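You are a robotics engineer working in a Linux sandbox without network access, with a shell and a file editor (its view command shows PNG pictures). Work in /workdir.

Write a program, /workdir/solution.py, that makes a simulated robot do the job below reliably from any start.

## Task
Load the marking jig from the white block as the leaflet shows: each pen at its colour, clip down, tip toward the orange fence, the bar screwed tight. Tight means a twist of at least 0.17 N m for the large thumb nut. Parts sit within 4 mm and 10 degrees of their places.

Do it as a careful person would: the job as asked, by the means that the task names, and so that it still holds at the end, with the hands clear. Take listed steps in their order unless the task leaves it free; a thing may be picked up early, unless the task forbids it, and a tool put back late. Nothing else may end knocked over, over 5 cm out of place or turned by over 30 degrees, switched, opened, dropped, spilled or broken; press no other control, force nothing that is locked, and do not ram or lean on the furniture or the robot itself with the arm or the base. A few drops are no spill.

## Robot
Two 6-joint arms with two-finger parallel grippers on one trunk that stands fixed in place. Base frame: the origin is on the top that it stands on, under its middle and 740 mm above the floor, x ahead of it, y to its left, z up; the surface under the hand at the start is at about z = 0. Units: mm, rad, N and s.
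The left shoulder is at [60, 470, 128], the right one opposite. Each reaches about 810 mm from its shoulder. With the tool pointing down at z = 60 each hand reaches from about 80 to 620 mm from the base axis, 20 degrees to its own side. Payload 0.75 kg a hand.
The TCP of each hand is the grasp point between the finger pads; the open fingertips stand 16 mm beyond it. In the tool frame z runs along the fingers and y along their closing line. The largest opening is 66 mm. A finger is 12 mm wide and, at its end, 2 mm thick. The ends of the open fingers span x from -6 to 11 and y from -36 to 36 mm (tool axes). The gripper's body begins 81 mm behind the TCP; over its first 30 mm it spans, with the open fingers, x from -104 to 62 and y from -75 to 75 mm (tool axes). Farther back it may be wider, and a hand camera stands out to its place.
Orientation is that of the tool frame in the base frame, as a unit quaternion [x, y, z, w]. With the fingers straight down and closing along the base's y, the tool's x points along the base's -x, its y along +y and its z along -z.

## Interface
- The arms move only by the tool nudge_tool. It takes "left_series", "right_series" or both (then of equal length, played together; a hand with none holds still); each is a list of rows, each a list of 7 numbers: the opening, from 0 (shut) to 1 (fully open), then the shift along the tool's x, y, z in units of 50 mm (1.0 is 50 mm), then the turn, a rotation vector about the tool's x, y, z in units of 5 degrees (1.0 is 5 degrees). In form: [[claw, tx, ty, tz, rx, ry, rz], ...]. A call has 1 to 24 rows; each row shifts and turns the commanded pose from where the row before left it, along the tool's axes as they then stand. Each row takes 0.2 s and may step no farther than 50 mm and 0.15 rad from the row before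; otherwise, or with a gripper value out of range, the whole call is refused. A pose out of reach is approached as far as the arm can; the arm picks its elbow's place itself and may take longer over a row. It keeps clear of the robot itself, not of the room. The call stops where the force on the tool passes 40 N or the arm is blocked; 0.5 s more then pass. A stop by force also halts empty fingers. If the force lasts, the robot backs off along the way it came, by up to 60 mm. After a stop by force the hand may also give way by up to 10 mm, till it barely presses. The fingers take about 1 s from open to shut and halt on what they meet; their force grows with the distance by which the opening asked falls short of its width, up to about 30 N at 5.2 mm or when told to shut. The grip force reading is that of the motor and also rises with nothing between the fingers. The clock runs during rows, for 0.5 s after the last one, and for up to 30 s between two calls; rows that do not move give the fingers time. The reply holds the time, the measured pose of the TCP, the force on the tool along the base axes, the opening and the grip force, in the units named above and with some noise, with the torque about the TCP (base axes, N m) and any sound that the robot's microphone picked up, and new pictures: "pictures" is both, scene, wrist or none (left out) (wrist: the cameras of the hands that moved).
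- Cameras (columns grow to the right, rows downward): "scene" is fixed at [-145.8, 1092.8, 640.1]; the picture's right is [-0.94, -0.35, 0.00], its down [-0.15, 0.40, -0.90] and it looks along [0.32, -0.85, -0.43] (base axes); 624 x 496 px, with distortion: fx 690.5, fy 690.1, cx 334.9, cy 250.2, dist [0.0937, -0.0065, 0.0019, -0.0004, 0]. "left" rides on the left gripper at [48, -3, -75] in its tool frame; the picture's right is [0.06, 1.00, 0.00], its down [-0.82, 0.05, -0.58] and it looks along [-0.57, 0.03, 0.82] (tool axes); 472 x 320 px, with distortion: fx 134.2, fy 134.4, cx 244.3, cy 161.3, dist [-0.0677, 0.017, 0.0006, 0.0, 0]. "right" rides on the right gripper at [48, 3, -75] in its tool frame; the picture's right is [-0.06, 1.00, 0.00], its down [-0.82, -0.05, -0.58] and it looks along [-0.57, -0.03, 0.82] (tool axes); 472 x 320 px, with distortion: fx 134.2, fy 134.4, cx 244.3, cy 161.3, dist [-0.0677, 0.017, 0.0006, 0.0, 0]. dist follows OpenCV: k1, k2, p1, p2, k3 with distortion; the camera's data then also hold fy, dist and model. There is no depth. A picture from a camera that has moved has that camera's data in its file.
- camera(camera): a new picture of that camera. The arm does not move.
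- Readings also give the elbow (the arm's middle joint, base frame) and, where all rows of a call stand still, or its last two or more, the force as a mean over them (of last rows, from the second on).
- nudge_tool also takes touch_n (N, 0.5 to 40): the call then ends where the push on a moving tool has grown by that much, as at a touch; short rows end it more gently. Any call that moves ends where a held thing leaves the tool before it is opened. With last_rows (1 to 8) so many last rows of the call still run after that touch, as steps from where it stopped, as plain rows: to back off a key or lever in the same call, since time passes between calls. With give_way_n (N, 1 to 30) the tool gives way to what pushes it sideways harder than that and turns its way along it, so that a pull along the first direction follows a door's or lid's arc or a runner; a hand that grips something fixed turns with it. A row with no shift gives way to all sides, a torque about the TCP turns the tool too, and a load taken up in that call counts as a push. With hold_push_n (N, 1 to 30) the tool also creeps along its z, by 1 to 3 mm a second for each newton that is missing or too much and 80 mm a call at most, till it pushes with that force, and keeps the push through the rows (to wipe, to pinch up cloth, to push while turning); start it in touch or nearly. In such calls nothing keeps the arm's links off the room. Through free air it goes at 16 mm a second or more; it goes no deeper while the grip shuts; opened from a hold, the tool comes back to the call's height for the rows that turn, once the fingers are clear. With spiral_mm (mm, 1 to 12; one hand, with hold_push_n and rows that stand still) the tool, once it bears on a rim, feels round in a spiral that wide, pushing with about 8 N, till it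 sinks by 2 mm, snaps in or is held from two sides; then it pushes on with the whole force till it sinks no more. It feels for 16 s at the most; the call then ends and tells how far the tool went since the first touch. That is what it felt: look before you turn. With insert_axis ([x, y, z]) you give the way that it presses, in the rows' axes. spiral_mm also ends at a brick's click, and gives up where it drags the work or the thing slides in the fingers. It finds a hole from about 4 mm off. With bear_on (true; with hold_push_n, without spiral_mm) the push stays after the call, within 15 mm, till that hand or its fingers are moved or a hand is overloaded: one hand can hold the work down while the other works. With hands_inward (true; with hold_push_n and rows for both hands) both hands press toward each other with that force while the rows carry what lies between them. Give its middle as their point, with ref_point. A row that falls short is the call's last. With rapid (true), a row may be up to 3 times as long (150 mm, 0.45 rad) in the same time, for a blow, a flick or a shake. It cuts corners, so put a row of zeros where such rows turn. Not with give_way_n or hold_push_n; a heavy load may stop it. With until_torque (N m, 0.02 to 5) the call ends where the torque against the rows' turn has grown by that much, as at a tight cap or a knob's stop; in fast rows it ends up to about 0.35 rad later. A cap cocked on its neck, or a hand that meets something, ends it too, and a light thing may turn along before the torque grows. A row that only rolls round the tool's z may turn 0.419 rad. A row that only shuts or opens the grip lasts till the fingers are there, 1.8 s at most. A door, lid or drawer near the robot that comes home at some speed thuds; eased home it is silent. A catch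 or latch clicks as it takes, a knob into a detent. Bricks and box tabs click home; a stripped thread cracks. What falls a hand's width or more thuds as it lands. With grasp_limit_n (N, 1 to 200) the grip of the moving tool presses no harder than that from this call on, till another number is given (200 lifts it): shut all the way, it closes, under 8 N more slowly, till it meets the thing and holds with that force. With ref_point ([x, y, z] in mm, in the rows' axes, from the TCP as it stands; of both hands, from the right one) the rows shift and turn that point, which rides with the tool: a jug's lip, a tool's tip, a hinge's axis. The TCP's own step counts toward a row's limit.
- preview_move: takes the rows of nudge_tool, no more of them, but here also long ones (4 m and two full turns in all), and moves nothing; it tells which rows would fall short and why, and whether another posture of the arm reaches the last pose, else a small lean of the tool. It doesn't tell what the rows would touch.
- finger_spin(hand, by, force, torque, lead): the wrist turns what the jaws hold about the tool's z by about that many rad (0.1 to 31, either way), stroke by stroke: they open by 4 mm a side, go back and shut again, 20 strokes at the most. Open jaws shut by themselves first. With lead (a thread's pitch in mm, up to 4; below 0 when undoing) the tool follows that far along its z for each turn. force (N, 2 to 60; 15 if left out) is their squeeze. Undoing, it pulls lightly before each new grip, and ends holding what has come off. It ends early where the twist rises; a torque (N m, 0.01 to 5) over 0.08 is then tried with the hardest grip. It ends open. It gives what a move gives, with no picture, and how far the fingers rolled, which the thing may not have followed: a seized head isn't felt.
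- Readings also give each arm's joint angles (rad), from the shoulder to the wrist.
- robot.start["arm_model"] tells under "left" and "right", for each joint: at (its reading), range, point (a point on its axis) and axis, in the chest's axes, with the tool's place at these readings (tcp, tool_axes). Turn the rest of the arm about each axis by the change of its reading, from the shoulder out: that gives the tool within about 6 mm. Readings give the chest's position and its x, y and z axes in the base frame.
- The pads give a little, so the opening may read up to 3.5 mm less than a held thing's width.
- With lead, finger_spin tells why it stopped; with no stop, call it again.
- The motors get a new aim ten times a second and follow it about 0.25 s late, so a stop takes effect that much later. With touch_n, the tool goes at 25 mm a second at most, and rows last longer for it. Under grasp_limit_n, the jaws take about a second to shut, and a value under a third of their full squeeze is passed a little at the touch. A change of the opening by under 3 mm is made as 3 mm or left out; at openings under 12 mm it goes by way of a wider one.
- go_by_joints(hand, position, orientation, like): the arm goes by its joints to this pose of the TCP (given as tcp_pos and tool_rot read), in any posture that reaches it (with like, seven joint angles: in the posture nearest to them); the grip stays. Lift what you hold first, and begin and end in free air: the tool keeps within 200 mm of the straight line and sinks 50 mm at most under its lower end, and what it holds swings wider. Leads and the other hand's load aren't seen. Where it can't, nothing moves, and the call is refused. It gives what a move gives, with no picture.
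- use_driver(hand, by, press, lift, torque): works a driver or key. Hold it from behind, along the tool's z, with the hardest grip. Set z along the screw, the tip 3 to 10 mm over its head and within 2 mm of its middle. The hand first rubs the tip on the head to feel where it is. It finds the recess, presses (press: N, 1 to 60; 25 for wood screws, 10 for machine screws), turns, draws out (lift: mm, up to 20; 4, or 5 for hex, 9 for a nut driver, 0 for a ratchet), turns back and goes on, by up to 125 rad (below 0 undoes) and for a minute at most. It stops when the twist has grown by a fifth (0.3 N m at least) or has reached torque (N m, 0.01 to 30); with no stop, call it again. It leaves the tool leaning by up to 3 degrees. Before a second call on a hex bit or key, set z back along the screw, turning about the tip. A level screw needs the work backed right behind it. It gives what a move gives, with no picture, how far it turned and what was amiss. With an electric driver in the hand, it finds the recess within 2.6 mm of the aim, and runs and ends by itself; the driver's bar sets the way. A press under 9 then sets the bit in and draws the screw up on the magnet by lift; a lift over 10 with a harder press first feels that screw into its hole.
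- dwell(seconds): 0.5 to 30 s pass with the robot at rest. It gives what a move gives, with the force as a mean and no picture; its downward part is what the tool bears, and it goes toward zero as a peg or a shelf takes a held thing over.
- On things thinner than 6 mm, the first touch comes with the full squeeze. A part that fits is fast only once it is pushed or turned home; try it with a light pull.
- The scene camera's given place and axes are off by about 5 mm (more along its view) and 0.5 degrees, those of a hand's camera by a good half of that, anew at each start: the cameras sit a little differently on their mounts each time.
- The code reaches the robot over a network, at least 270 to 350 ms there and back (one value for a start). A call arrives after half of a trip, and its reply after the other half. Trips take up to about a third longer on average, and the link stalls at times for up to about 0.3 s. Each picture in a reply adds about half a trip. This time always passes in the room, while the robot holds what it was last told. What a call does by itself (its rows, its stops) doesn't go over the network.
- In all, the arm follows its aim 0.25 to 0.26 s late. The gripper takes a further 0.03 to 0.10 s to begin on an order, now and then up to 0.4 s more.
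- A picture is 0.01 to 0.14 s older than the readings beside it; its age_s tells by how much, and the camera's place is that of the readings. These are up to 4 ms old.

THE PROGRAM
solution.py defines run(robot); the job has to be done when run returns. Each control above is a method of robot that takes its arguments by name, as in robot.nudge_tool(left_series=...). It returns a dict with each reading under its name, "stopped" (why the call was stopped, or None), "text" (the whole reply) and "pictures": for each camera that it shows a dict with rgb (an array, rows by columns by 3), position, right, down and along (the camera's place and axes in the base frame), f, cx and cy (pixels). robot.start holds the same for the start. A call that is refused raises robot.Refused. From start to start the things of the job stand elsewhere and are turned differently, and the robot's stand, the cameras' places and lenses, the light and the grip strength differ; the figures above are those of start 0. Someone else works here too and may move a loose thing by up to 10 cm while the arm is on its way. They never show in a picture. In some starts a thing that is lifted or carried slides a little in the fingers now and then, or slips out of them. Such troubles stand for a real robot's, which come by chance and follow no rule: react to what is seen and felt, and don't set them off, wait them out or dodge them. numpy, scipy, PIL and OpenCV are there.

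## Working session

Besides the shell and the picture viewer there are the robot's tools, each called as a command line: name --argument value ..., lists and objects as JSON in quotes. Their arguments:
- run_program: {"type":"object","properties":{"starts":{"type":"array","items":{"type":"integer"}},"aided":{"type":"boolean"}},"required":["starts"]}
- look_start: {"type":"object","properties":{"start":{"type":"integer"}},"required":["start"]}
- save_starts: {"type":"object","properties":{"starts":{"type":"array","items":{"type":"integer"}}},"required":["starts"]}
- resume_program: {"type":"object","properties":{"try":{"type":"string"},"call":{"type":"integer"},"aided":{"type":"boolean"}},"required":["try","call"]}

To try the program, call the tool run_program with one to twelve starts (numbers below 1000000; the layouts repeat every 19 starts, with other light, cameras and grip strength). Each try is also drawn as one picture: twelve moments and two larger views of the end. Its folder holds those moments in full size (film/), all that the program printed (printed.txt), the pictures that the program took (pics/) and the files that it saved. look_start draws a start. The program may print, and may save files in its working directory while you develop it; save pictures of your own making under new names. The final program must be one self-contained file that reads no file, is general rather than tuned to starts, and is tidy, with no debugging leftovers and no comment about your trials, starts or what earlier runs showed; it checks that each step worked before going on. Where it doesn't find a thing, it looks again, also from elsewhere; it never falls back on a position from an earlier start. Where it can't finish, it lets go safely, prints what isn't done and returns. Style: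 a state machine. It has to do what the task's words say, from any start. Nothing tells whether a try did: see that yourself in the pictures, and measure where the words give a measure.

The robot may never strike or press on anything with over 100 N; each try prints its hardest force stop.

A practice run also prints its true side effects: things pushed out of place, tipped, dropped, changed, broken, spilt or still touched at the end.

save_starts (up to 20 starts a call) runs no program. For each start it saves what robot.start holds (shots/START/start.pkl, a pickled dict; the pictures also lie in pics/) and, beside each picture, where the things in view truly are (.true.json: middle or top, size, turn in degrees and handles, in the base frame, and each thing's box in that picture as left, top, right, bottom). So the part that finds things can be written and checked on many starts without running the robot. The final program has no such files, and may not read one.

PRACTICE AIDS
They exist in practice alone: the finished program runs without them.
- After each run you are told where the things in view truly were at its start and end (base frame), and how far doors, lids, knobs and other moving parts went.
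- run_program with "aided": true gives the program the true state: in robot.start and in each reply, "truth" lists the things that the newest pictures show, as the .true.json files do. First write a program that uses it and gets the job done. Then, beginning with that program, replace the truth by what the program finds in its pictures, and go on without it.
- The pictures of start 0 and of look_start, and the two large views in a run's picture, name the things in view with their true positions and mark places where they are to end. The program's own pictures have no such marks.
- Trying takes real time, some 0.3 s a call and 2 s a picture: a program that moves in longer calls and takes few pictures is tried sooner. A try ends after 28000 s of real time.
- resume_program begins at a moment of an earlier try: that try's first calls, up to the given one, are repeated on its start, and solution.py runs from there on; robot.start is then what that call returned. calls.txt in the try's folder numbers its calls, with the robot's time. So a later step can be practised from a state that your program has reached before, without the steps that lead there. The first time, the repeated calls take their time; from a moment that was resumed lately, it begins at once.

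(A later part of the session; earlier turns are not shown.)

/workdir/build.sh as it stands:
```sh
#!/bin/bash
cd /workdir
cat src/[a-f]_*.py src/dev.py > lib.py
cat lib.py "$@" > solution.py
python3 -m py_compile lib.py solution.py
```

```bash
cd /workdir; cat src/c_arm.py
```

```text
# ----------------------------------------------------------------------------- the arms

SHOULDER = np.array([60.0, 470, 128])
JOINT_POINTS = np.array([[0, 0, 0], [0, 0, 0], [59.55, 0, 300], [59.55, 0, 500], [59.55, 0, 600], [59.55, 0, 705]])
STRETCHED_TCP = np.array([59.55, 0, 799.8])
MOVING_JOINTS = [0, 1, 3, 4, 5, 6]
JOINT_LOW = np.array([-3.03, -1.79, 0.06, -3.03, -1.81, -3.03])
JOINT_HIGH = np.array([3.03, 1.2, 3.08, 3.03, 2.18, 3.03])
FULL_OPENING = 66.0
CAMERA_MOUNTS = {"left": Pose((47.58, -2.75, -74.49), turn((-0.4898, -0.4612, 1.4597))),
                 "right": Pose((47.62, 2.89, -75.85), turn((-0.469, -0.4977, 1.5746)))}
# One finger in the tool frame, y counted from its pad: sharp edges of its outline, and all that it hides.
FINGER_EDGES = [((9.91, 2.65, 11.54), (16.99, 20.87, -26.44), 14), ((1.07, -0.01, 15.98), (6.99, 0.16, 16.45), 3),
                ((-22.83, 6.05, -43.39), (-2.13, 0.27, 12.54), 20), ((25.36, 17.45, -43.83), (25.66, 22.73, -43.68), 4)]
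FINGER_OUTLINE = np.array([(-0.9, 0, 15.8), (9, 0.2, 16.6), (18.4, 24.5, -34), (26, 25.4, -43.6), (26, 26, -50),
                           (22, 27, -57), (20, 28, -69), (0, 28, -85), (-25, 0, -85), (-25.3, 3, -58), (-25.3, 6.7, -50)])


def lattice(corners, gap=12.0):
    """Points about `gap` apart on all lines between these corners."""
    corners = np.asarray(corners, float)
    points = np.vstack([np.linspace(a, b, int(np.linalg.norm(a - b) / gap) + 2)
                        for i, a in enumerate(corners) for b in corners[:i]])
    return points[np.unique((points / (0.6 * gap)).round(), axis=0, return_index=True)[1]]


def block_points(xs, ys, zs):
    return lattice([(x, y, z) for x in xs for y in ys for z in zs], 20)


FINGER_POINTS = np.vstack([lattice([(-1, 0, 16), (9, 0, 16), (9, 2, 16), (-1, 2, 16), (18, 25, -34), (-20, 22, -36)], 7),
                           block_points((-25, 26), (5, 27), (-43, -70))])
HAND_POINTS = np.vstack([block_points((-25, 25), (-75, 75), (-72, -105)), block_points((46, 66), (-12, 12), (-74, -94)),
                         block_points((-108, -50), (-21, 21), (-95, -138)), block_points((-30, 30), (-30, 30), (-110, -225))])
# How far the aim must lead each joint as it falls or rises (the shoulder's per metre of reach), and the doubt in that.
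FRICTION = np.array([[-0.0025, -0.095, -0.013, -0.003, -0.005, -0.003], [0.0025, -0.006, 0.003, 0.003, 0.004, 0.003]])
FRICTION_DOUBT = np.array([0.003, 0.04, 0.012, 0.004, 0.008, 0.004])


def robot_body(berth):
    """The camera pole and the arms' feet in the base frame, as wide as the arms shun them, and this much wider."""
    mast = [(33 + berth) * heading(k * np.pi / 4) + Z * 100 for k in range(8)]
    body = [post(0, 0, 62 + berth, (0, 60), "black"), post(0, 0, 53 + berth, (60, 125), "black"),
            Prism(mast, np.array([-200, 0, 600]), "black")]
    return body + [post(SHOULDER[0], side * SHOULDER[1], radius + berth, (0, top), "black")
                   for side in (1, -1) for radius, top in ((102, 110), (62, 170))]


def hand_points(opening):
    finger = FINGER_POINTS + Y * opening / 2
    return np.vstack([finger, finger * (1, -1, 1), HAND_POINTS])


class Chain:
    """Kinematics of one arm in the base frame."""

    def __init__(self, side):
        self.sign = -1 if side == "left" else 1
        self.shoulder = SHOULDER * (1, -self.sign, 1)
        self.axes = np.array([Z * self.sign, Y, Y, Z * self.sign, Y, Z * self.sign])

    def links(self, q):
        """Pose of the tool, and a point on each joint's axis with that axis."""
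        link, points, axes = Pose(self.shoulder), [], []
        for axis, point, angle in zip(self.axes, JOINT_POINTS, q):
            points.append(link.outer(point))
            axes.append(link.R @ axis)
            rotation = turn(axis * angle)
            link = link @ Pose(point - rotation @ point, rotation)
        return link @ Pose(STRETCHED_TCP), np.array(points), np.array(axes)

    def tool(self, q):
        return self.links(q)[0]

    def jacobian(self, q):
        tool, points, axes = self.links(q)
        return np.vstack([np.cross(axes, tool.p - points).T, axes.T])

    def joints(self, tool):
        """Joint angles for this pose, with the elbow up and the wrist bent down; None if it is too far."""
        wrist = tool.outer((0, 0, -199.8)) - self.shoulder
        upper, kink = np.hypot(59.55, 300), np.arctan2(59.55, 300)
        bend = (wrist @ wrist - upper ** 2 - 300 ** 2) / (600 * upper)
        if abs(bend) > 0.995:
            return None
        bend, bearing = np.arccos(bend), np.arctan2(wrist[1], wrist[0])
        lift = (np.arctan2(np.hypot(*wrist[:2]), wrist[2]) - kink
                - np.arctan2(300 * np.sin(bend), upper + 300 * np.cos(bend)))
        forearm = turn(Z * bearing) @ turn(Y * (lift + bend + kink))
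        a, b, c = Rotation.from_matrix(forearm.T @ tool.R).as_euler("ZYZ")
        return np.array([self.sign * bearing, lift, bend + kink, self.sign * a, b, self.sign * c])


def joint_gap(a, b):
    """Roughly how far the hand moves between two sets of joint angles."""
    return np.linalg.norm((a - b) * (450, 450, 400, 200, 220, 100))


def find_way(start, goal, clear, lifts):
    """Corners of a clear way in joint space: from either end grows a tree, first straight up, then at random."""
    chance = np.random.default_rng(0)
    low = np.maximum(np.minimum(start, goal) - (0.2, 0.6, 0.6, 0.3, 0.4, 0.1), JOINT_LOW)
    high = np.minimum(np.maximum(start, goal) + (0.2, 0.1, 0.1, 0.3, 0.4, 0.1), JOINT_HIGH)
    trees = [[start]], [[goal]]
    way = [start, goal] if clear(start, goal) else None
    for k in range(1200):
        if way:
            break
        own, other, seeds = trees[k % 2], trees[1 - k % 2], lifts[k % 2]
        wish = seeds[k // 2] if k // 2 < len(seeds) and seeds[k // 2] is not None else chance.uniform(low, high)
        branch = min(own, key=lambda path: joint_gap(path[-1], wish))
        node = branch[-1] + (wish - branch[-1]) * min(1, 150 / joint_gap(branch[-1], wish))
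        if clear(branch[-1], node):
            own.append(branch + [node])
            back = min(other, key=lambda path: joint_gap(path[-1], node))
            if clear(node, back[-1]):
                way = (own[-1] + back[::-1])[::1 - 2 * (k % 2)]
    for _ in range(2 if way and len(way) > 2 else 0):
        rest, way = [way[0]] + [q for a, b in zip(way, way[1:]) for q in ((a + b) / 2, b)], []
        while rest:
            far = next((k for k in range(len(rest) - 1, 0, -1) if clear(way[0], rest[k])), 0) if way else 0
            way, rest = [rest[far]] + way, rest[far + 1:]
    return way


class Arm:
    """An arm that learns from its camera where it truly is, and from its readings how it trails its aim."""

    STRAY = spread(0.9, 0.25)       # what fixed joint offsets leave unexplained

    def __init__(self, robot, side, station):
        self.robot, self.side, self.station, self.chain = robot, side, station, Chain(side)
        self.note(robot.start)
        self.aim = self.q.copy()
        self.opening = self.width
        self.mount = CAMERA_MOUNTS[side]
        # Shift of the base, offsets of the six joints, and the stray of the tool near the last picture.
        self.error = np.zeros(15)
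        self.error_cov = np.diag(np.r_[150, 150, 3, 0.3, [0.05] * 5, [0] * 6] ** 2)
        self.error_cov[9:, 9:] = self.STRAY
        self.seen_at = self.q.copy()
        self.oriented = self.located = False    # whether any picture, and the last one, showed where the station is
        self.friction = FRICTION.copy()
        self.direction = np.zeros(6)
        self.berth = 0                          # grows whenever the arm has shied from the robot's own body
        self.load, self.held = None, None       # the thing in the fingers, and its pose in the tool frame

    def call(self, control, **arguments):
        try:
            return getattr(self.robot, control)(**arguments)
        except self.robot.Refused as refusal:
            raise Trouble(f"{control} was refused: {refusal}") from refusal

    def note(self, reply):
        self.q = np.array(reply[self.side + "_joint angles"])[MOVING_JOINTS]
        read = Pose(reply[self.side + "_tcp_pos"], Rotation.from_quat(reply[self.side + "_tool_rot"]).as_matrix())
        jacobian = self.chain.jacobian(self.q)[:3]
        self.q += np.linalg.solve(jacobian.T @ jacobian + 300 ** 2 * np.eye(6),
                                  jacobian.T @ (read.p - self.chain.tool(self.q).p))
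        self.width = reply[self.side + "_gripper_width"]
        self.reply = reply

    # ---- where the tool truly is

    def nearness(self, q):
        return np.exp(-np.linalg.norm(q - self.seen_at) / 1.2)

    def pose(self, q=None):
        q = self.q if q is None else q
        return self.chain.tool(q + self.error[3:9]).moved(self.error[:3]).nudged(self.error[9:] * self.nearness(q))

    def solve(self, pose):
        """The joint readings at which the tool truly has this pose; None if there are none."""
        stray = np.zeros(6)
        for _ in range(3):
            q = self.chain.joints(pose.nudged(-stray).moved(-self.error[:3]))
            if q is None:
                return None
            q = q - self.error[3:9]
            stray = self.error[9:] * self.nearness(q)
        return q if (q > JOINT_LOW).all() and (q < JOINT_HIGH).all() else None

    def picture(self):
        """A new picture, posed in the tool frame, with the fingers masked."""
        camera = Camera(self.call("camera", camera=self.side)["pictures"][self.side]).at(self.mount)
        for side in (1, -1):
            camera.hide((FINGER_OUTLINE + Y * self.width / 2) * (1, side, 1), 3)
        camera.hide([(0, -90, -69), (0, 90, -69), (0, 90, -110), (0, -90, -110)])
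        return camera

    def fit_mount(self, camera):
        """Finds where the camera sits on the hand from the outline of the fingers."""
        points, directions = [], []
        for start, end, count in FINGER_EDGES:
            for side in (1, -1):
                points += list((np.linspace(start, end, count) + Y * self.width / 2) * (1, side, 1))
                directions += [np.subtract(start, end) * (side, 1, side)] * count
        points, directions = np.array(points), np.array(directions)
        self.mount = locate_camera(camera.at(CAMERA_MOUNTS[self.side]),
                                   lambda seen, _: Edges(seen, points, directions, np.ones_like(points)),
                                   spread(2.5, 0.25), 30)[0].pose

    def sensitivity(self):
        """How the camera's pose changes with each part of the error."""
        lever = np.eye(6)
        lever[:3, 3:] = np.cross(np.eye(3), self.pose().R @ self.mount.p).T
        return lever @ np.hstack([np.eye(6)[:, :3], self.chain.jacobian(self.q + self.error[3:9]), np.eye(6)])

    def forget(self):
        """Lets the stray fade by how far the arm has gone since the last picture."""
        fade = np.r_[np.ones(9), np.full(6, 0.95 * self.nearness(self.q))]
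        self.error, self.error_cov = self.error * fade, self.error_cov * np.outer(fade, fade)
        self.error_cov[9:, 9:] += (1 - fade[-1] ** 2) * self.STRAY
        self.seen_at = self.q.copy()

    def learn(self, camera, cov):
        """Iterated Kalman update of the error from a located camera."""
        before = self.error.copy()
        for _ in range(4):
            slopes = self.sensitivity()
            gain = self.error_cov @ slopes.T @ np.linalg.inv(slopes @ self.error_cov @ slopes.T + cov)
            self.error = before + gain @ (camera.pose.minus(self.pose() @ self.mount) + slopes @ (self.error - before))
        self.error_cov = self.error_cov - gain @ slopes @ self.error_cov

    def look(self):
        """Takes a picture, corrects the arm by the station in it, and returns it posed in the station frame."""
        camera = self.picture()
        plain = camera.mask
        for prism in self.carried():
            camera.hide_prism(prism)
        self.forget()
        camera = camera.at(self.pose() @ self.mount)
        if not self.oriented:
            located, match = self.station.find(camera)
        else:
            slopes = self.sensitivity()
            located, match = self.station.locate(camera, 3 * slopes @ self.error_cov @ slopes.T + spread(0.5, 0.15), 16)
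        self.located = match.count >= 50 and match.good >= 0.5
        trace(self, camera, located, match)
        if self.located:
            self.oriented = True
            self.learn(located, 2 * match.cov + spread(0.12, 0.03))
        camera = camera.at(self.pose() @ self.mount)
        camera.mask = plain
        return camera

    # ---- moving

    def trail(self, q, direction):
        """How far the aim must lead each joint that moves in this direction."""
        reach = np.hypot(*(self.chain.tool(q).outer((0, 0, -100)) - self.chain.shoulder)[:2]) / 1000
        scale = np.array([1, reach, 1, 1, 1, 1])
        return np.where(direction > 0, self.friction[1], np.where(direction < 0, self.friction[0], 0)) * scale, scale

    def rows(self, aims):
        """Rows of nudge_tool that lead the aim through these joint angles."""
        rows, last = [], self.chain.tool(self.aim)
        for aim in aims:
            pose = self.chain.tool(aim)
            step = (last.inverse() @ pose).minus(Pose(np.zeros(3)))
            rows.append([min(self.opening / FULL_OPENING, 1), *(step[:3] / 50), *(step[3:] / (5 * DEG))])
            last = pose
        return [[float(value) for value in row] for row in rows]

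    def strides(self, a, b):
        """How many rows it takes from one aim to the next."""
        step = self.chain.tool(b).minus(self.chain.tool(a))
        return int(max(np.linalg.norm(step[:3]) / 46, np.linalg.norm(step[3:]) / 0.14)) + 1

    def nudge(self, rows, aim, **options):
        """Runs rows that end at this aim; tells whether they ran to their end. Only a twist may stop them."""
        self.note(self.call("nudge_tool", **{self.side + "_series": rows}, **options))
        stopped = self.reply["stopped"]
        if "out of reach" in self.reply["text"]:
            stopped = f"the {self.side} hand fell short of its aim"
            self.berth += 6 * ("body" in self.reply["text"])
        self.aim = (self.q if stopped else aim).copy()
        trace_move(self, aim)
        if stopped and not ("until_torque" in options and "torque" in stopped):
            self.wake()
            raise Trouble(stopped)
        return not stopped

    def send(self, aims, **options):
        aims = [q for a, b in zip([self.aim] + aims, aims) for q in np.linspace(a, b, self.strides(a, b) + 1)[1:]]
        for first in range(0, len(aims), 24):
            part = aims[first:first + 24]
            self.nudge(self.rows(part), part[-1], **options)

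    def lead(self, path):
        """The aims that take the joints along a path, each leading by the friction that it meets."""
        aims, last, lead = [], self.q, self.aim - self.q
        for q in path:
            moving = np.abs(q - last) > 0.0004
            self.direction = np.where(moving, np.sign(q - last), self.direction)
            lead = np.where(moving, self.trail(q, self.direction)[0], lead)
            aims.append(q + lead)
            last = q
        return aims

    def paced(self, corners, pace):
        """Joint angles row by row along straight lines in joint space, easing in and out."""
        fine = np.vstack([corners[0]] + [np.linspace(a, b, 9)[1:] for a, b in zip(corners, corners[1:])])
        poses = [self.chain.tool(q) for q in fine]
        steps = np.array([b.minus(a) for a, b in zip(poses, poses[1:])])
        cost = np.max([np.linalg.norm(steps[:, :3], axis=1) / pace, np.abs(np.diff(fine, axis=0)).max(1) / 0.15,
                       np.linalg.norm(steps[:, 3:], axis=1) / 0.125], axis=0)
        cost = np.r_[0, np.cumsum(cost + 1e-9)]
        count = int(np.ceil(cost[-1])) + 2
        speed = np.minimum(np.minimum(np.arange(count) + 1, np.arange(count, 0, -1)), 2.5)
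        marks = np.cumsum(speed) / speed.sum() * cost[-1]
        return np.array([np.interp(marks, cost, joint) for joint in fine.T]).T

    def reach(self, pose):
        q = self.solve(pose)
        if q is None:
            raise Trouble(f"the {self.side} hand cannot reach {pose.p.round()}")
        return q

    def travel(self, corners, pace=30):
        """Goes through these joint angles and learns the friction from where it comes to rest."""
        path = self.paced([self.q] + list(corners), pace)
        aims = self.lead(path)
        self.send(aims + aims[-1:])
        steady = (path[-1] - path[max(len(path) - 6, 0)]) * self.direction > 0.012
        self.learn_friction(steady & (np.abs(self.q - path[-1]) < 0.03), 0.15)

    def learn_friction(self, joints, rate):
        """Takes note of how far these joints, which have just come to rest, trail their aim."""
        trailing = (self.aim - self.q) / self.trail(self.q, self.direction)[1]
        telling = joints & (self.direction == [[-1], [1]])
        self.friction = np.clip(self.friction + rate * telling * (trailing - self.friction),
                                FRICTION - FRICTION_DOUBT, FRICTION + FRICTION_DOUBT)

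    def carried(self):
        return self.load.prisms(self.held) if self.load else []

    def outline(self):
        """Points on the hand and its load in the tool frame."""
        return np.vstack([hand_points(max(self.opening, self.width))] + [lattice(p.corners, 8) for p in self.carried()])

    def obstacles(self, but=None):
        """All that the hand must keep off; a pen that is missing may stand in any free hole."""
        prisms = self.station.obstacles(but) + [prism.placed(Pose(self.error[:3])) for prism in robot_body(self.berth)]
        if len(self.station.all("pen")) + bool(self.load and self.load.kind == "pen") < len(HOLES):
            prisms += [prism.placed(standing(hole, 0)) for hole in self.station.free_holes() for prism in SHAPES["pen"]]
        return Solids(prisms)

    def ease(self, *poses):
        """How far the joints stay from their limits and from awkward postures at these poses."""
        qs = [self.solve(pose) for pose in poses]
        if any(q is None for q in qs):
            return -1.0
        qs = np.array(qs)
        return min((qs - JOINT_LOW).min(), (JOINT_HIGH - qs).min(), qs[:, 2].min() - 0.5, qs[:, 4].min() - 0.3)

    def swing(self, pose, pace=40):
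        """Goes to this pose by the joints, on a way that keeps the hand and its load clear."""
        if not self.load:
            with contextlib.suppress(Trouble):
                self.anchor()
        goal, obstacles, points = self.reach(pose), self.obstacles(), self.outline()
        ends = [self.pose().outer(points), pose.outer(points)]
        spare = [np.minimum(obstacles.clearance(end), 4) - 1 for end in ends]

        def clear(a, b):
            for q in np.linspace(a, b, int(joint_gap(a, b) / 14) + 2)[::-1]:
                there = self.pose(q).outer(points)
                needed = np.min([room + 0.15 * np.linalg.norm(there - end, axis=1) for room, end in zip(spare, ends)], 0)
                if (obstacles.clearance(there) < np.minimum(needed, 22)).any():
                    return False
            return True

        lifts = [[self.solve(end.moved(Z * rise)) for rise in (20, 45, 80, 120)] for end in (self.pose(), pose)]
        way = find_way(self.q, goal, clear, lifts)
        if way is None:
            raise Trouble(f"the {self.side} hand finds no clear way to {pose.p.round()}")
        self.travel(way[1:], pace)

    def slide(self, pose, pace=15):
        """Goes to this pose in a straight line."""
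        start = self.pose()
        step = pose.minus(start)
        count = int(np.linalg.norm(step * (1, 1, 1, 150, 150, 150)) / 25) + 1
        self.travel([self.reach(start.nudged(step * (k + 1) / count)) for k in range(count)], pace)

    def wriggle(self, pose):
        """Creeps to this pose while the shoulder and the wrist sway, so that holes find their pins."""
        rows = np.arange(1, 37)
        path = np.linspace(self.q, self.reach(pose), len(rows) + 1)[1:]
        for joint, sway, period in ((0, 0.003, 6), (4, 0.006, 9)):
            path[:, joint] += sway * np.minimum(rows / 15, 1) * np.sin(2 * np.pi * rows / period)
        self.send(self.lead(path))

    def settle(self, pose, within=(1.0, 1.0, 1.5), degrees=(1.2, 1.2, 1.2), tries=6):
        """Nudges the tool until it is this near to the pose, along and about the station's axes."""
        goal, weights = self.reach(pose), 1 / np.r_[within, np.multiply(degrees, DEG)]
        for _ in range(tries):
            miss, start = pose.minus(self.pose()), self.q
            if (np.abs(miss * weights) < 1).all():
                break
            slopes = self.chain.jacobian(start) * weights[:, None]
            step = np.linalg.solve(slopes.T @ slopes + np.eye(6) / 0.03 ** 2, slopes.T @ (miss * weights))
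            needed = np.linalg.norm(slopes * step, axis=0) > 0.35
            self.direction = np.where(needed, np.sign(step), self.direction)
            fresh, harder = start + step + self.trail(goal, self.direction)[0], self.aim + 0.5 * step
            pushed = np.where(step > 0, np.maximum(fresh, harder), np.minimum(fresh, harder))
            aim = np.where(needed, np.clip(pushed, fresh - FRICTION_DOUBT, fresh + FRICTION_DOUBT), self.aim)
            self.send([aim, aim])
            self.learn_friction(needed & ((self.q - start) * self.direction > 0.002), 0.4)
            trace_settle(self, pose, miss)

    def steady(self):
        """Puts the aim midway in the joints' friction, so that the tool stays put as its load changes."""
        self.send([self.q + self.friction.mean(0) * self.trail(self.q, self.direction)[1]])

    def anchor(self):
        """Gives the aim anew as a whole, since rows are steps whose small errors add up."""
        tool = self.chain.tool(self.aim)
        self.note(self.call("go_by_joints", hand=self.side, position=tool.p.tolist(), like=np.insert(self.aim, 2, 0).tolist(),
                            orientation=Rotation.from_matrix(tool.R).as_quat().tolist()))

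    def wake(self):
        """Takes up a known aim a little above where the tool is."""
        self.aim = self.q - (0, 0.04, 0, 0, 0, 0)
        self.anchor()

    def roll(self, angle, stride, **options):
        """Rolls the tool about its own z; tells whether it got there."""
        count = int(abs(angle) / stride) + 1
        row = [self.opening / FULL_OPENING, 0, 0, 0, 0, 0, float(angle / count / (5 * DEG))]
        for first in range(0, count, 24):
            rows = [row] * min(24, count - first)
            if not self.nudge(rows, self.aim + np.eye(6)[5] * self.chain.sign * angle * len(rows) / count, **options):
                return False
        return True

    def overlook(self, target, distance):
        """Looks at the target from this far, as nearly from above as the arm can; None if it cannot."""
        away = unit((target - self.error[:3] - self.chain.shoulder) * (1, 1, 0))
        obstacles, points = self.obstacles(), self.outline()
        for tilt in np.arange(0, 37, 12) * DEG:
            for front in (-X, Y, -Y):
                axes = Pose.from_axes(target, front, away * np.sin(tilt) - Z * np.cos(tilt))
                pose = axes @ Pose(-self.mount.p - Z * distance)
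                if self.ease(pose) > 0.08 and obstacles.clearance(pose.outer(points)).min() > 15:
                    self.swing(pose)
                    return self.look()
        return None

    # ---- holding

    def shut(self, *widths, force=200):
        """Shuts the fingers on a thing that should have one of these widths."""
        self.opening = 0
        self.send([self.aim] * 2, grasp_limit_n=force)
        if min(abs(self.width - width) for width in widths) > 3.5:
            raise Trouble(f"the {self.side} fingers shut to {self.width} mm instead of {widths[0]}")

    def open(self, opening):
        self.opening = opening
        self.send([self.aim] * 2)

    def take(self, thing, held):
        self.station.things.remove(thing)
        self.load, self.held, thing.seat = thing, held, None

    def leave(self, opening, pose, seat=None):
        """Lets go of the load, which then has this pose."""
        self.open(opening)
        thing, self.load = self.load, None
        thing.pose, thing.seat = pose, seat
        self.station.things.append(thing)
```

```bash
cd /workdir; ./build.sh; cp -r src old/src_034; wc solution.py
```

```text
  2488  15532 127342 solution.py
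```

run_program --starts '[91,92,93,94,95,96,97,98,99,100,101,102]' --aided true

```text
start 91: the program ran to its end; ended at 1234 s after 571 calls; force stops 0; side effects: none; picture: runs/035_start91/film.png
truly, at the start (base frame, mm): thick pen middle [301.0, 231.0, 76.0], turned 8.0 degrees; thick pen middle [259.0, 280.0, 76.0], turned -14.0 degrees; thick pen middle [385.0, 230.0, 76.0], turned 20.0 degrees; thick pen middle [385.0, 279.0, 76.0], turned 0.0 degrees; thick pen middle [259.0, 231.0, 76.0], turned -6.0 degrees; thick pen middle [301.0, 279.0, 76.0], turned 12.0 degrees; thick pen middle [427.0, 232.0, 76.0], turned -18.0 degrees; thick pen middle [343.0, 231.0, 76.0], turned 5.0 degrees; thick pen middle [427.0, 278.0, 76.0], turned 16.0 degrees; thick pen middle [343.0, 279.0, 76.0], turned -9.0 degrees; clamp bar middle [448.0, 48.0, 22.0], turned -96.0 degrees; large thumb nut middle [191.0, -94.0, 8.0], turned 44.0 degrees; large thumb nut middle [116.0, -291.0, 8.0], turned -1.0 degrees; pen grip middle [405.0, -445.0, 33.0], turned -70.0 degrees; ink refill middle [404.0, -386.0, 52.0], turned -90.0 degrees; pen grip middle [355.0, -445.0, 33.0], turned -90.0 degrees
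truly, at the end (base frame, mm): thick pen middle [312.0, 117.0, 27.0], turned 90.0 degrees; thick pen middle [313.0, 65.0, 27.0], turned -90.0 degrees; thick pen middle [313.0, 91.0, 27.0], turned 90.0 degrees; thick pen middle [313.0, 13.0, 27.0], turned 90.0 degrees; thick pen middle [312.0, 39.0, 27.0], turned 90.0 degrees; thick pen middle [312.0, -39.0, 27.0], turned 90.0 degrees; thick pen middle [313.0, -13.0, 27.0], turned 90.0 degrees; thick pen middle [312.0, -65.0, 27.0], turned 90.0 degrees; thick pen middle [313.0, -117.0, 27.0], turned -90.0 degrees; thick pen middle [312.0, -91.0, 27.0], turned 90.0 degrees; clamp bar middle [347.0, 0.0, 41.0], turned -90.0 degrees; large thumb nut middle [347.0, 147.0, 55.0], turned -156.0 degrees; large thumb nut middle [347.0, -147.0, 55.0], turned -35.0 degrees; ink refill middle [254.0, -386.0, 52.0], turned -90.0 degrees; ink refill middle [304.0, -386.0, 52.0], turned -90.0 degrees; ink refill middle [354.0, -386.0, 52.0], turned -90.0 degrees
set_nut: the nut has slid in the fingers
The jig is loaded.

start 92: the program ran to its end; ended at 1402 s after 631 calls; force stops 0; side effects: none; picture: runs/035_start92/film.png
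truly, at the start (base frame, mm): thick pen middle [301.0, 231.0, 76.0], turned 8.0 degrees; thick pen middle [259.0, 280.0, 76.0], turned -14.0 degrees; thick pen middle [385.0, 230.0, 76.0], turned 20.0 degrees; thick pen middle [385.0, 279.0, 76.0], turned 0.0 degrees; thick pen middle [259.0, 231.0, 76.0], turned -6.0 degrees; thick pen middle [301.0, 279.0, 76.0], turned 12.0 degrees; thick pen middle [427.0, 232.0, 76.0], turned -18.0 degrees; thick pen middle [343.0, 231.0, 76.0], turned 5.0 degrees; thick pen middle [427.0, 278.0, 76.0], turned 16.0 degrees; thick pen middle [343.0, 279.0, 76.0], turned -9.0 degrees; clamp bar middle [441.0, -26.0, 15.0], turned -104.0 degrees; large thumb nut middle [308.0, -294.0, 8.0], turned 17.0 degrees; large thumb nut middle [136.0, -274.0, 8.0], turned -45.0 degrees; pen grip middle [405.0, -445.0, 33.0], turned -70.0 degrees; ink refill middle [404.0, -386.0, 52.0], turned -90.0 degrees; pen grip middle [355.0, -445.0, 33.0], turned -90.0 degrees
truly, at the end (base frame, mm): thick pen middle [313.0, 117.0, 27.0], turned 90.0 degrees; thick pen middle [313.0, 65.0, 27.0], turned -90.0 degrees; thick pen middle [312.0, 91.0, 27.0], turned -90.0 degrees; thick pen middle [313.0, 13.0, 27.0], turned 90.0 degrees; thick pen middle [314.0, 39.0, 27.0], turned 90.0 degrees; thick pen middle [313.0, -39.0, 27.0], turned -90.0 degrees; thick pen middle [313.0, -13.0, 27.0], turned -90.0 degrees; thick pen middle [313.0, -65.0, 27.0], turned -90.0 degrees; thick pen middle [314.0, -117.0, 27.0], turned -90.0 degrees; thick pen middle [313.0, -91.0, 27.0], turned -90.0 degrees; clamp bar middle [347.0, 0.0, 41.0], turned -90.0 degrees; large thumb nut middle [347.0, -147.0, 55.0], turned -5.0 degrees; large thumb nut middle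 [347.0, 147.0, 55.0], turned -12.0 degrees; ink refill middle [254.0, -386.0, 52.0], turned -90.0 degrees; ink refill middle [304.0, -386.0, 52.0], turned -90.0 degrees; ink refill middle [354.0, -386.0, 52.0], turned -90.0 degrees
lift_nut: the nut is no longer there
The jig is loaded.

start 93: the program ran to its end; ended at 1232 s after 556 calls; force stops 0; side effects: none; picture: runs/035_start93/film.png
truly, at the start (base frame, mm): thick pen middle [301.0, 231.0, 76.0], turned 8.0 degrees; thick pen middle [259.0, 280.0, 76.0], turned -14.0 degrees; thick pen middle [385.0, 230.0, 76.0], turned 20.0 degrees; thick pen middle [385.0, 279.0, 76.0], turned 0.0 degrees; thick pen middle [259.0, 231.0, 76.0], turned -6.0 degrees; thick pen middle [301.0, 279.0, 76.0], turned 12.0 degrees; thick pen middle [427.0, 232.0, 76.0], turned -18.0 degrees; thick pen middle [343.0, 231.0, 76.0], turned 5.0 degrees; thick pen middle [427.0, 278.0, 76.0], turned 16.0 degrees; thick pen middle [343.0, 279.0, 76.0], turned -9.0 degrees; clamp bar middle [460.0, 0.0, 22.0], turned -90.0 degrees; large thumb nut middle [421.0, -193.0, 8.0], turned 173.0 degrees; large thumb nut middle [335.0, -181.0, 13.0], turned 165.0 degrees; leaflet middle [605.0, 75.0, 133.0], turned -95.0 degrees; ink refill middle [304.0, -386.0, 52.0], turned -90.0 degrees; ink refill middle [254.0, -386.0, 52.0], turned -90.0 degrees
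truly, at the end (base frame, mm): thick pen middle [313.0, 117.0, 27.0], turned 90.0 degrees; thick pen middle [312.0, 65.0, 27.0], turned -90.0 degrees; thick pen middle [313.0, 91.0, 27.0], turned -90.0 degrees; thick pen middle [313.0, 13.0, 27.0], turned -90.0 degrees; thick pen middle [313.0, 39.0, 27.0], turned 90.0 degrees; thick pen middle [313.0, -39.0, 27.0], turned -90.0 degrees; thick pen middle [313.0, -13.0, 27.0], turned 90.0 degrees; thick pen middle [313.0, -65.0, 27.0], turned -90.0 degrees; thick pen middle [312.0, -117.0, 27.0], turned -90.0 degrees; thick pen middle [312.0, -91.0, 27.0], turned -90.0 degrees; clamp bar middle [347.0, -1.0, 41.0], turned -90.0 degrees; large thumb nut middle [347.0, -147.0, 55.0], turned 147.0 degrees; large thumb nut middle [347.0, 147.0, 55.0], turned 121.0 degrees; ink refill middle [254.0, -386.0, 52.0], turned -90.0 degrees; ink refill middle [304.0, -386.0, 52.0], turned -90.0 degrees; ink refill middle [354.0, -386.0, 52.0], turned -90.0 degrees
The jig is loaded.

start 94: the program ran to its end; ended at 1199 s after 565 calls; force stops 0; side effects: none; picture: runs/035_start94/film.png
truly, at the start (base frame, mm): thick pen middle [301.0, 231.0, 76.0], turned 8.0 degrees; thick pen middle [259.0, 280.0, 76.0], turned -14.0 degrees; thick pen middle [385.0, 230.0, 76.0], turned 20.0 degrees; thick pen middle [385.0, 279.0, 76.0], turned 0.0 degrees; thick pen middle [259.0, 231.0, 76.0], turned -6.0 degrees; thick pen middle [301.0, 279.0, 76.0], turned 12.0 degrees; thick pen middle [427.0, 232.0, 76.0], turned -18.0 degrees; thick pen middle [343.0, 231.0, 76.0], turned 5.0 degrees; thick pen middle [427.0, 278.0, 76.0], turned 16.0 degrees; thick pen middle [343.0, 279.0, 76.0], turned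 -9.0 degrees; clamp bar middle [460.0, 0.0, 22.0], turned -90.0 degrees; large thumb nut middle [157.0, -77.0, 8.0], turned -111.0 degrees; large thumb nut middle [191.0, -202.0, 8.0], turned 109.0 degrees; pen grip middle [405.0, -445.0, 33.0], turned -70.0 degrees; ink refill middle [404.0, -386.0, 52.0], turned -90.0 degrees; pen grip middle [355.0, -445.0, 33.0], turned -90.0 degrees
truly, at the end (base frame, mm): thick pen middle [314.0, 117.0, 27.0], turned 90.0 degrees; thick pen middle [312.0, 65.0, 27.0], turned 90.0 degrees; thick pen middle [313.0, 91.0, 27.0], turned -90.0 degrees; thick pen middle [314.0, 13.0, 27.0], turned 90.0 degrees; thick pen middle [313.0, 39.0, 27.0], turned 90.0 degrees; thick pen middle [313.0, -39.0, 27.0], turned 90.0 degrees; thick pen middle [313.0, -13.0, 27.0], turned 90.0 degrees; thick pen middle [313.0, -65.0, 27.0], turned -90.0 degrees; thick pen middle [313.0, -117.0, 27.0], turned -90.0 degrees; thick pen middle [313.0, -91.0, 27.0], turned -90.0 degrees; clamp bar middle [346.0, 0.0, 41.0], turned -90.0 degrees; large thumb nut middle [347.0, 147.0, 55.0], turned -132.0 degrees; large thumb nut middle [347.0, -147.0, 55.0], turned 88.0 degrees; ink refill middle [254.0, -386.0, 52.0], turned -90.0 degrees; ink refill middle [304.0, -386.0, 52.0], turned -90.0 degrees; ink refill middle [354.0, -386.0, 52.0], turned -90.0 degrees
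The jig is loaded.

start 95: the program ran to its end; ended at 1331 s after 622 calls; force stops 0; side effects: none; picture: runs/035_start95/film.png
truly, at the start (base frame, mm): thick pen middle [251.0, 281.0, 76.0], turned 8.0 degrees; thick pen middle [209.0, 330.0, 76.0], turned -14.0 degrees; thick pen middle [335.0, 280.0, 76.0], turned 20.0 degrees; thick pen middle [335.0, 329.0, 76.0], turned 0.0 degrees; thick pen middle [209.0, 281.0, 76.0], turned -6.0 degrees; thick pen middle [251.0, 329.0, 76.0], turned 12.0 degrees; thick pen middle [377.0, 282.0, 76.0], turned -18.0 degrees; thick pen middle [293.0, 281.0, 76.0], turned 5.0 degrees; thick pen middle [377.0, 328.0, 76.0], turned 16.0 degrees; thick pen middle [293.0, 329.0, 76.0], turned -9.0 degrees; clamp bar middle [403.0, 45.0, 22.0], turned -90.0 degrees; large thumb nut middle [395.0, -204.0, 8.0], turned 79.0 degrees; large thumb nut middle [155.0, -211.0, 8.0], turned 26.0 degrees; pen grip middle [355.0, -395.0, 33.0], turned -70.0 degrees; ink refill middle [354.0, -336.0, 52.0], turned -90.0 degrees; pen grip middle [305.0, -395.0, 33.0], turned -90.0 degrees
truly, at the end (base frame, mm): thick pen middle [262.0, 167.0, 27.0], turned -90.0 degrees; thick pen middle [264.0, 115.0, 27.0], turned 90.0 degrees; thick pen middle [264.0, 141.0, 27.0], turned 90.0 degrees; thick pen middle [263.0, 63.0, 27.0], turned 90.0 degrees; thick pen middle [263.0, 89.0, 27.0], turned 90.0 degrees; thick pen middle [264.0, 11.0, 27.0], turned 90.0 degrees; thick pen middle [264.0, 37.0, 27.0], turned 90.0 degrees; thick pen middle [263.0, -15.0, 27.0], turned -90.0 degrees; thick pen middle [263.0, -67.0, 27.0], turned 90.0 degrees; thick pen middle [261.0, -41.0, 27.0], turned -90.0 degrees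; clamp bar middle [296.0, 50.0, 41.0], turned -90.0 degrees; large thumb nut middle [297.0, 197.0, 55.0], turned -33.0 degrees; large thumb nut middle [297.0, -97.0, 55.0], turned 4.0 degrees; ink refill middle [204.0, -336.0, 52.0], turned -90.0 degrees; ink refill middle [254.0, -336.0, 52.0], turned -90.0 degrees; ink refill middle [304.0, -336.0, 52.0], turned -90.0 degrees
lift_nut: the nut is no longer there
The jig is loaded.

start 96: the program ran to its end; ended at 1229 s after 567 calls; force stops 0; side effects: none; picture: runs/035_start96/film.png
truly, at the start (base frame, mm): thick pen middle [301.0, 231.0, 76.0], turned 8.0 degrees; thick pen middle [259.0, 280.0, 76.0], turned -14.0 degrees; thick pen middle [385.0, 230.0, 76.0], turned 20.0 degrees; thick pen middle [385.0, 279.0, 76.0], turned 0.0 degrees; thick pen middle [259.0, 231.0, 76.0], turned -6.0 degrees; thick pen middle [301.0, 279.0, 76.0], turned 12.0 degrees; thick pen middle [427.0, 232.0, 76.0], turned -18.0 degrees; thick pen middle [343.0, 231.0, 76.0], turned 5.0 degrees; thick pen middle [427.0, 278.0, 76.0], turned 16.0 degrees; thick pen middle [343.0, 279.0, 76.0], turned -9.0 degrees; clamp bar middle [460.0, 0.0, 22.0], turned -90.0 degrees; large thumb nut middle [417.0, -150.0, 8.0], turned -87.0 degrees; large thumb nut middle [230.0, -281.0, 8.0], turned 86.0 degrees; pen grip middle [405.0, -445.0, 33.0], turned -70.0 degrees; ink refill middle [404.0, -386.0, 52.0], turned -90.0 degrees; pen grip middle [355.0, -445.0, 33.0], turned -90.0 degrees
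truly, at the end (base frame, mm): thick pen middle [313.0, 117.0, 27.0], turned 90.0 degrees; thick pen middle [313.0, 65.0, 27.0], turned 90.0 degrees; thick pen middle [313.0, 91.0, 27.0], turned -90.0 degrees; thick pen middle [314.0, 13.0, 27.0], turned -90.0 degrees; thick pen middle [313.0, 39.0, 27.0], turned 90.0 degrees; thick pen middle [312.0, -39.0, 27.0], turned -90.0 degrees; thick pen middle [313.0, -13.0, 27.0], turned -90.0 degrees; thick pen middle [312.0, -65.0, 27.0], turned -90.0 degrees; thick pen middle [314.0, -117.0, 27.0], turned -90.0 degrees; thick pen middle [313.0, -91.0, 27.0], turned -90.0 degrees; clamp bar middle [348.0, 0.0, 41.0], turned -90.0 degrees; large thumb nut middle [347.0, 147.0, 55.0], turned 75.0 degrees; large thumb nut middle [347.0, -147.0, 55.0], turned 62.0 degrees; ink refill middle [254.0, -386.0, 52.0], turned -90.0 degrees; ink refill middle [304.0, -386.0, 52.0], turned -90.0 degrees; ink refill middle [354.0, -386.0, 52.0], turned -90.0 degrees
The jig is loaded.

start 97: the program ran to its end; ended at 1444 s after 651 calls; force stops 0; side effects: none; picture: runs/035_start97/film.png
truly, at the start (base frame, mm): thick pen middle [301.0, 331.0, 76.0], turned 8.0 degrees; thick pen middle [259.0, 380.0, 76.0], turned -14.0 degrees; thick pen middle [385.0, 330.0, 76.0], turned 20.0 degrees; thick pen middle [385.0, 379.0, 76.0], turned 0.0 degrees; thick pen middle [259.0, 331.0, 76.0], turned -6.0 degrees; thick pen middle [301.0, 379.0, 76.0], turned 12.0 degrees; thick pen middle [427.0, 332.0, 76.0], turned -18.0 degrees; thick pen middle [343.0, 331.0, 76.0], turned 5.0 degrees; thick pen middle [427.0, 378.0, 76.0], turned 16.0 degrees; thick pen middle [343.0, 379.0, 76.0], turned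 -9.0 degrees; clamp bar middle [460.0, 100.0, 22.0], turned -90.0 degrees; large thumb nut middle [94.0, -58.0, 8.0], turned -146.0 degrees; large thumb nut middle [194.0, 86.0, 8.0], turned -110.0 degrees; pen grip middle [405.0, -345.0, 33.0], turned -70.0 degrees; pen grip middle [355.0, -345.0, 33.0], turned -90.0 degrees; pen grip middle [305.0, -345.0, 33.0], turned -60.0 degrees
truly, at the end (base frame, mm): thick pen middle [313.0, 217.0, 27.0], turned 90.0 degrees; thick pen middle [314.0, 165.0, 27.0], turned 90.0 degrees; thick pen middle [313.0, 191.0, 27.0], turned -90.0 degrees; thick pen middle [313.0, 113.0, 27.0], turned -90.0 degrees; thick pen middle [312.0, 139.0, 27.0], turned 90.0 degrees; thick pen middle [313.0, 61.0, 27.0], turned 90.0 degrees; thick pen middle [313.0, 87.0, 27.0], turned 90.0 degrees; thick pen middle [313.0, 35.0, 27.0], turned -90.0 degrees; thick pen middle [314.0, -17.0, 27.0], turned 90.0 degrees; thick pen middle [313.0, 9.0, 27.0], turned -90.0 degrees; clamp bar middle [348.0, 99.0, 41.0], turned -90.0 degrees; large thumb nut middle [347.0, -47.0, 55.0], turned 21.0 degrees; large thumb nut middle [347.0, 247.0, 55.0], turned -131.0 degrees; ink refill middle [254.0, -286.0, 52.0], turned -90.0 degrees; ink refill middle [304.0, -286.0, 52.0], turned -90.0 degrees; ink refill middle [354.0, -286.0, 52.0], turned -90.0 degrees
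lay_pen: the pen does not lie right in slot 2
set_nut: the nut has slid in the fingers
The jig is loaded.

start 98: the program ran to its end; ended at 1450 s after 662 calls; force stops 0; side effects: none; picture: runs/035_start98/film.png
truly, at the start (base frame, mm): thick pen middle [301.0, 231.0, 76.0], turned 8.0 degrees; thick pen middle [259.0, 280.0, 76.0], turned -14.0 degrees; thick pen middle [385.0, 230.0, 76.0], turned 20.0 degrees; thick pen middle [385.0, 279.0, 76.0], turned 0.0 degrees; thick pen middle [259.0, 231.0, 76.0], turned -6.0 degrees; thick pen middle [301.0, 279.0, 76.0], turned 12.0 degrees; thick pen middle [427.0, 232.0, 76.0], turned -18.0 degrees; thick pen middle [343.0, 231.0, 76.0], turned 5.0 degrees; thick pen middle [427.0, 278.0, 76.0], turned 16.0 degrees; thick pen middle [343.0, 279.0, 76.0], turned -9.0 degrees; clamp bar middle [460.0, 0.0, 22.0], turned -90.0 degrees; large thumb nut middle [310.0, -217.0, 16.0], turned -152.0 degrees; large thumb nut middle [111.0, -116.0, 8.0], turned 168.0 degrees; pen grip middle [405.0, -445.0, 33.0], turned -70.0 degrees; ink refill middle [404.0, -386.0, 52.0], turned -90.0 degrees; pen grip middle [355.0, -445.0, 33.0], turned -90.0 degrees
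truly, at the end (base frame, mm): thick pen middle [313.0, 117.0, 27.0], turned 90.0 degrees; thick pen middle [313.0, 65.0, 27.0], turned -90.0 degrees; thick pen middle [313.0, 91.0, 27.0], turned 90.0 degrees; thick pen middle [313.0, 13.0, 27.0], turned -90.0 degrees; thick pen middle [313.0, 39.0, 27.0], turned 90.0 degrees; thick pen middle [313.0, -39.0, 27.0], turned -90.0 degrees; thick pen middle [312.0, -13.0, 27.0], turned -90.0 degrees; thick pen middle [312.0, -65.0, 27.0], turned 90.0 degrees; thick pen middle [313.0, -117.0, 27.0], turned -90.0 degrees; thick pen middle [313.0, -91.0, 27.0], turned -90.0 degrees; clamp bar middle [347.0, 1.0, 41.0], turned -90.0 degrees; large thumb nut middle [347.0, -147.0, 55.0], turned -174.0 degrees; large thumb nut middle [347.0, 147.0, 55.0], turned -166.0 degrees; ink refill middle [254.0, -386.0, 52.0], turned -90.0 degrees; ink refill middle [304.0, -386.0, 52.0], turned -90.0 degrees; ink refill middle [354.0, -386.0, 52.0], turned -90.0 degrees
lay_pen: the pen does not lie right in slot 4
lift_nut: the nut is no longer there
The jig is loaded.

start 99: the program ran to its end; ended at 1239 s after 556 calls; force stops 0; side effects: none; picture: runs/035_start99/film.png
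truly, at the start (base frame, mm): thick pen middle [301.0, 331.0, 76.0], turned 8.0 degrees; thick pen middle [259.0, 380.0, 76.0], turned -14.0 degrees; thick pen middle [385.0, 330.0, 76.0], turned 20.0 degrees; thick pen middle [385.0, 379.0, 76.0], turned 0.0 degrees; thick pen middle [259.0, 331.0, 76.0], turned -6.0 degrees; thick pen middle [301.0, 379.0, 76.0], turned 12.0 degrees; thick pen middle [427.0, 332.0, 76.0], turned -18.0 degrees; thick pen middle [343.0, 331.0, 76.0], turned 5.0 degrees; thick pen middle [427.0, 378.0, 76.0], turned 16.0 degrees; thick pen middle [343.0, 379.0, 76.0], turned -9.0 degrees; clamp bar middle [453.0, -39.0, 20.0], turned -89.0 degrees; large thumb nut middle [208.0, -156.0, 8.0], turned 30.0 degrees; large thumb nut middle [239.0, -207.0, 8.0], turned 109.0 degrees; pen grip middle [405.0, -345.0, 33.0], turned -70.0 degrees; pen grip middle [355.0, -345.0, 33.0], turned -90.0 degrees; pen grip middle [305.0, -345.0, 33.0], turned -60.0 degrees
truly, at the end (base frame, mm): thick pen middle [313.0, 217.0, 27.0], turned 90.0 degrees; thick pen middle [313.0, 165.0, 27.0], turned -90.0 degrees; thick pen middle [314.0, 191.0, 27.0], turned -90.0 degrees; thick pen middle [312.0, 113.0, 27.0], turned -90.0 degrees; thick pen middle [314.0, 139.0, 27.0], turned -90.0 degrees; thick pen middle [312.0, 61.0, 27.0], turned 90.0 degrees; thick pen middle [313.0, 87.0, 27.0], turned -90.0 degrees; thick pen middle [313.0, 35.0, 27.0], turned 90.0 degrees; thick pen middle [312.0, -17.0, 27.0], turned 90.0 degrees; thick pen middle [312.0, 9.0, 27.0], turned 90.0 degrees; clamp bar middle [346.0, 100.0, 41.0], turned -90.0 degrees; large thumb nut middle [347.0, 247.0, 55.0], turned -172.0 degrees; large thumb nut middle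 [347.0, -47.0, 55.0], turned 116.0 degrees; ink refill middle [254.0, -286.0, 52.0], turned -90.0 degrees; ink refill middle [304.0, -286.0, 52.0], turned -90.0 degrees; ink refill middle [354.0, -286.0, 52.0], turned -90.0 degrees
The jig is loaded.

start 100: the program ran to its end; ended at 1184 s after 557 calls; force stops 0; side effects: none; picture: runs/035_start100/film.png
truly, at the start (base frame, mm): thick pen middle [251.0, 281.0, 76.0], turned 8.0 degrees; thick pen middle [209.0, 330.0, 76.0], turned -14.0 degrees; thick pen middle [335.0, 280.0, 76.0], turned 20.0 degrees; thick pen middle [335.0, 329.0, 76.0], turned 0.0 degrees; thick pen middle [209.0, 281.0, 76.0], turned -6.0 degrees; thick pen middle [251.0, 329.0, 76.0], turned 12.0 degrees; thick pen middle [377.0, 282.0, 76.0], turned -18.0 degrees; thick pen middle [293.0, 281.0, 76.0], turned 5.0 degrees; thick pen middle [377.0, 328.0, 76.0], turned 16.0 degrees; thick pen middle [293.0, 329.0, 76.0], turned -9.0 degrees; clamp bar middle [375.0, 67.0, 20.0], turned -81.0 degrees; large thumb nut middle [402.0, -142.0, 8.0], turned -86.0 degrees; large thumb nut middle [107.0, 81.0, 8.0], turned -75.0 degrees; pen grip middle [355.0, -395.0, 33.0], turned -70.0 degrees; ink refill middle [354.0, -336.0, 52.0], turned -90.0 degrees; pen grip middle [305.0, -395.0, 33.0], turned -90.0 degrees
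truly, at the end (base frame, mm): thick pen middle [262.0, 167.0, 27.0], turned 90.0 degrees; thick pen middle [263.0, 115.0, 27.0], turned 90.0 degrees; thick pen middle [263.0, 141.0, 27.0], turned -90.0 degrees; thick pen middle [264.0, 63.0, 27.0], turned 90.0 degrees; thick pen middle [262.0, 89.0, 27.0], turned 90.0 degrees; thick pen middle [264.0, 11.0, 27.0], turned -90.0 degrees; thick pen middle [263.0, 37.0, 27.0], turned -90.0 degrees; thick pen middle [263.0, -15.0, 27.0], turned 90.0 degrees; thick pen middle [264.0, -67.0, 27.0], turned 90.0 degrees; thick pen middle [262.0, -41.0, 27.0], turned -90.0 degrees; clamp bar middle [297.0, 51.0, 41.0], turned -90.0 degrees; large thumb nut middle [297.0, -97.0, 55.0], turned -107.0 degrees; large thumb nut middle [297.0, 197.0, 55.0], turned -97.0 degrees; ink refill middle [254.0, -336.0, 52.0], turned -90.0 degrees; ink refill middle [304.0, -336.0, 52.0], turned -90.0 degrees; pen grip middle [205.0, -395.0, 33.0], turned -80.0 degrees
The jig is loaded.

start 101: the program ran to its end; ended at 1109 s after 494 calls; force stops 0; side effects: none; picture: runs/035_start101/film.png
truly, at the start (base frame, mm): thick pen middle [301.0, 231.0, 76.0], turned 8.0 degrees; thick pen middle [259.0, 280.0, 76.0], turned -14.0 degrees; thick pen middle [385.0, 230.0, 76.0], turned 20.0 degrees; thick pen middle [385.0, 279.0, 76.0], turned 0.0 degrees; thick pen middle [259.0, 231.0, 76.0], turned -6.0 degrees; thick pen middle [301.0, 279.0, 76.0], turned 12.0 degrees; thick pen middle [427.0, 232.0, 76.0], turned -18.0 degrees; thick pen middle [343.0, 231.0, 76.0], turned 5.0 degrees; thick pen middle [427.0, 278.0, 76.0], turned 16.0 degrees; thick pen middle [343.0, 279.0, 76.0], turned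 -9.0 degrees; clamp bar middle [467.0, -4.0, 22.0], turned -89.0 degrees; large thumb nut middle [152.0, -278.0, 8.0], turned 91.0 degrees; large thumb nut middle [241.0, -184.0, 8.0], turned -145.0 degrees; leaflet middle [609.0, 71.0, 133.0], turned -85.0 degrees; ink refill middle [304.0, -386.0, 52.0], turned -90.0 degrees; ink refill middle [254.0, -386.0, 52.0], turned -90.0 degrees
truly, at the end (base frame, mm): thick pen middle [313.0, 117.0, 27.0], turned -90.0 degrees; thick pen middle [313.0, 65.0, 27.0], turned 90.0 degrees; thick pen middle [312.0, 91.0, 27.0], turned -90.0 degrees; thick pen middle [314.0, 13.0, 27.0], turned 90.0 degrees; thick pen middle [313.0, 39.0, 27.0], turned 90.0 degrees; thick pen middle [313.0, -39.0, 27.0], turned 90.0 degrees; thick pen middle [314.0, -13.0, 27.0], turned -90.0 degrees; thick pen middle [314.0, -65.0, 27.0], turned 90.0 degrees; thick pen middle [312.0, -117.0, 27.0], turned -90.0 degrees; thick pen middle [313.0, -91.0, 27.0], turned 90.0 degrees; clamp bar middle [347.0, 0.0, 41.0], turned -90.0 degrees; large thumb nut middle [152.0, -278.0, 8.0], turned 91.0 degrees; large thumb nut middle [241.0, -184.0, 8.0], turned -145.0 degrees; ink refill middle [254.0, -386.0, 52.0], turned -90.0 degrees; ink refill middle [304.0, -386.0, 52.0], turned -90.0 degrees; ink refill middle [354.0, -386.0, 52.0], turned -90.0 degrees
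lift_nut: the right fingers shut to 0.0 mm instead of 23.3
recover: the right hand finds no clear way to [ 250. -350.  300.]
lift_nut: the right fingers shut to 0.0 mm instead of 23.3
recover: the right hand finds no clear way to [ 250. -350.  300.]
lift_nut: the right fingers shut to 0.0 mm instead of 23.3
recover: the right hand finds no clear way to [ 250. -350.  300.]
lift_nut: the right fingers shut to 0.0 mm instead of 23.3
Not done: the right nut, the left nut

start 102: the program ran to its end; ended at 1185 s after 549 calls; force stops 0; side effects: none; picture: runs/035_start102/film.png
truly, at the start (base frame, mm): thick pen middle [301.0, 231.0, 76.0], turned 8.0 degrees; thick pen middle [259.0, 280.0, 76.0], turned -14.0 degrees; thick pen middle [385.0, 230.0, 76.0], turned 20.0 degrees; thick pen middle [385.0, 279.0, 76.0], turned 0.0 degrees; thick pen middle [259.0, 231.0, 76.0], turned -6.0 degrees; thick pen middle [301.0, 279.0, 76.0], turned 12.0 degrees; thick pen middle [427.0, 232.0, 76.0], turned -18.0 degrees; thick pen middle [343.0, 231.0, 76.0], turned 5.0 degrees; thick pen middle [427.0, 278.0, 76.0], turned 16.0 degrees; thick pen middle [343.0, 279.0, 76.0], turned -9.0 degrees; clamp bar middle [448.0, -37.0, 22.0], turned -84.0 degrees; large thumb nut middle [167.0, -69.0, 8.0], turned -143.0 degrees; large thumb nut middle [201.0, -178.0, 8.0], turned -126.0 degrees; pen grip middle [405.0, -445.0, 33.0], turned -70.0 degrees; ink refill middle [404.0, -386.0, 52.0], turned -90.0 degrees; pen grip middle [355.0, -445.0, 33.0], turned -90.0 degrees
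truly, at the end (base frame, mm): thick pen middle [312.0, 117.0, 27.0], turned 90.0 degrees; thick pen middle [314.0, 65.0, 27.0], turned 90.0 degrees; thick pen middle [314.0, 91.0, 27.0], turned 90.0 degrees; thick pen middle [314.0, 13.0, 27.0], turned 90.0 degrees; thick pen middle [312.0, 39.0, 27.0], turned -90.0 degrees; thick pen middle [313.0, -39.0, 27.0], turned 90.0 degrees; thick pen middle [313.0, -13.0, 27.0], turned 90.0 degrees; thick pen middle [313.0, -65.0, 27.0], turned 90.0 degrees; thick pen middle [314.0, -117.0, 27.0], turned 90.0 degrees; thick pen middle [314.0, -91.0, 27.0], turned 90.0 degrees; clamp bar middle [348.0, 0.0, 41.0], turned -90.0 degrees; large thumb nut middle [347.0, 147.0, 55.0], turned -156.0 degrees; large thumb nut middle [347.0, -147.0, 55.0], turned -147.0 degrees; ink refill middle [254.0, -386.0, 52.0], turned -90.0 degrees; ink refill middle [304.0, -386.0, 52.0], turned -90.0 degrees; ink refill middle [354.0, -386.0, 52.0], turned -90.0 degrees
The jig is loaded.
```

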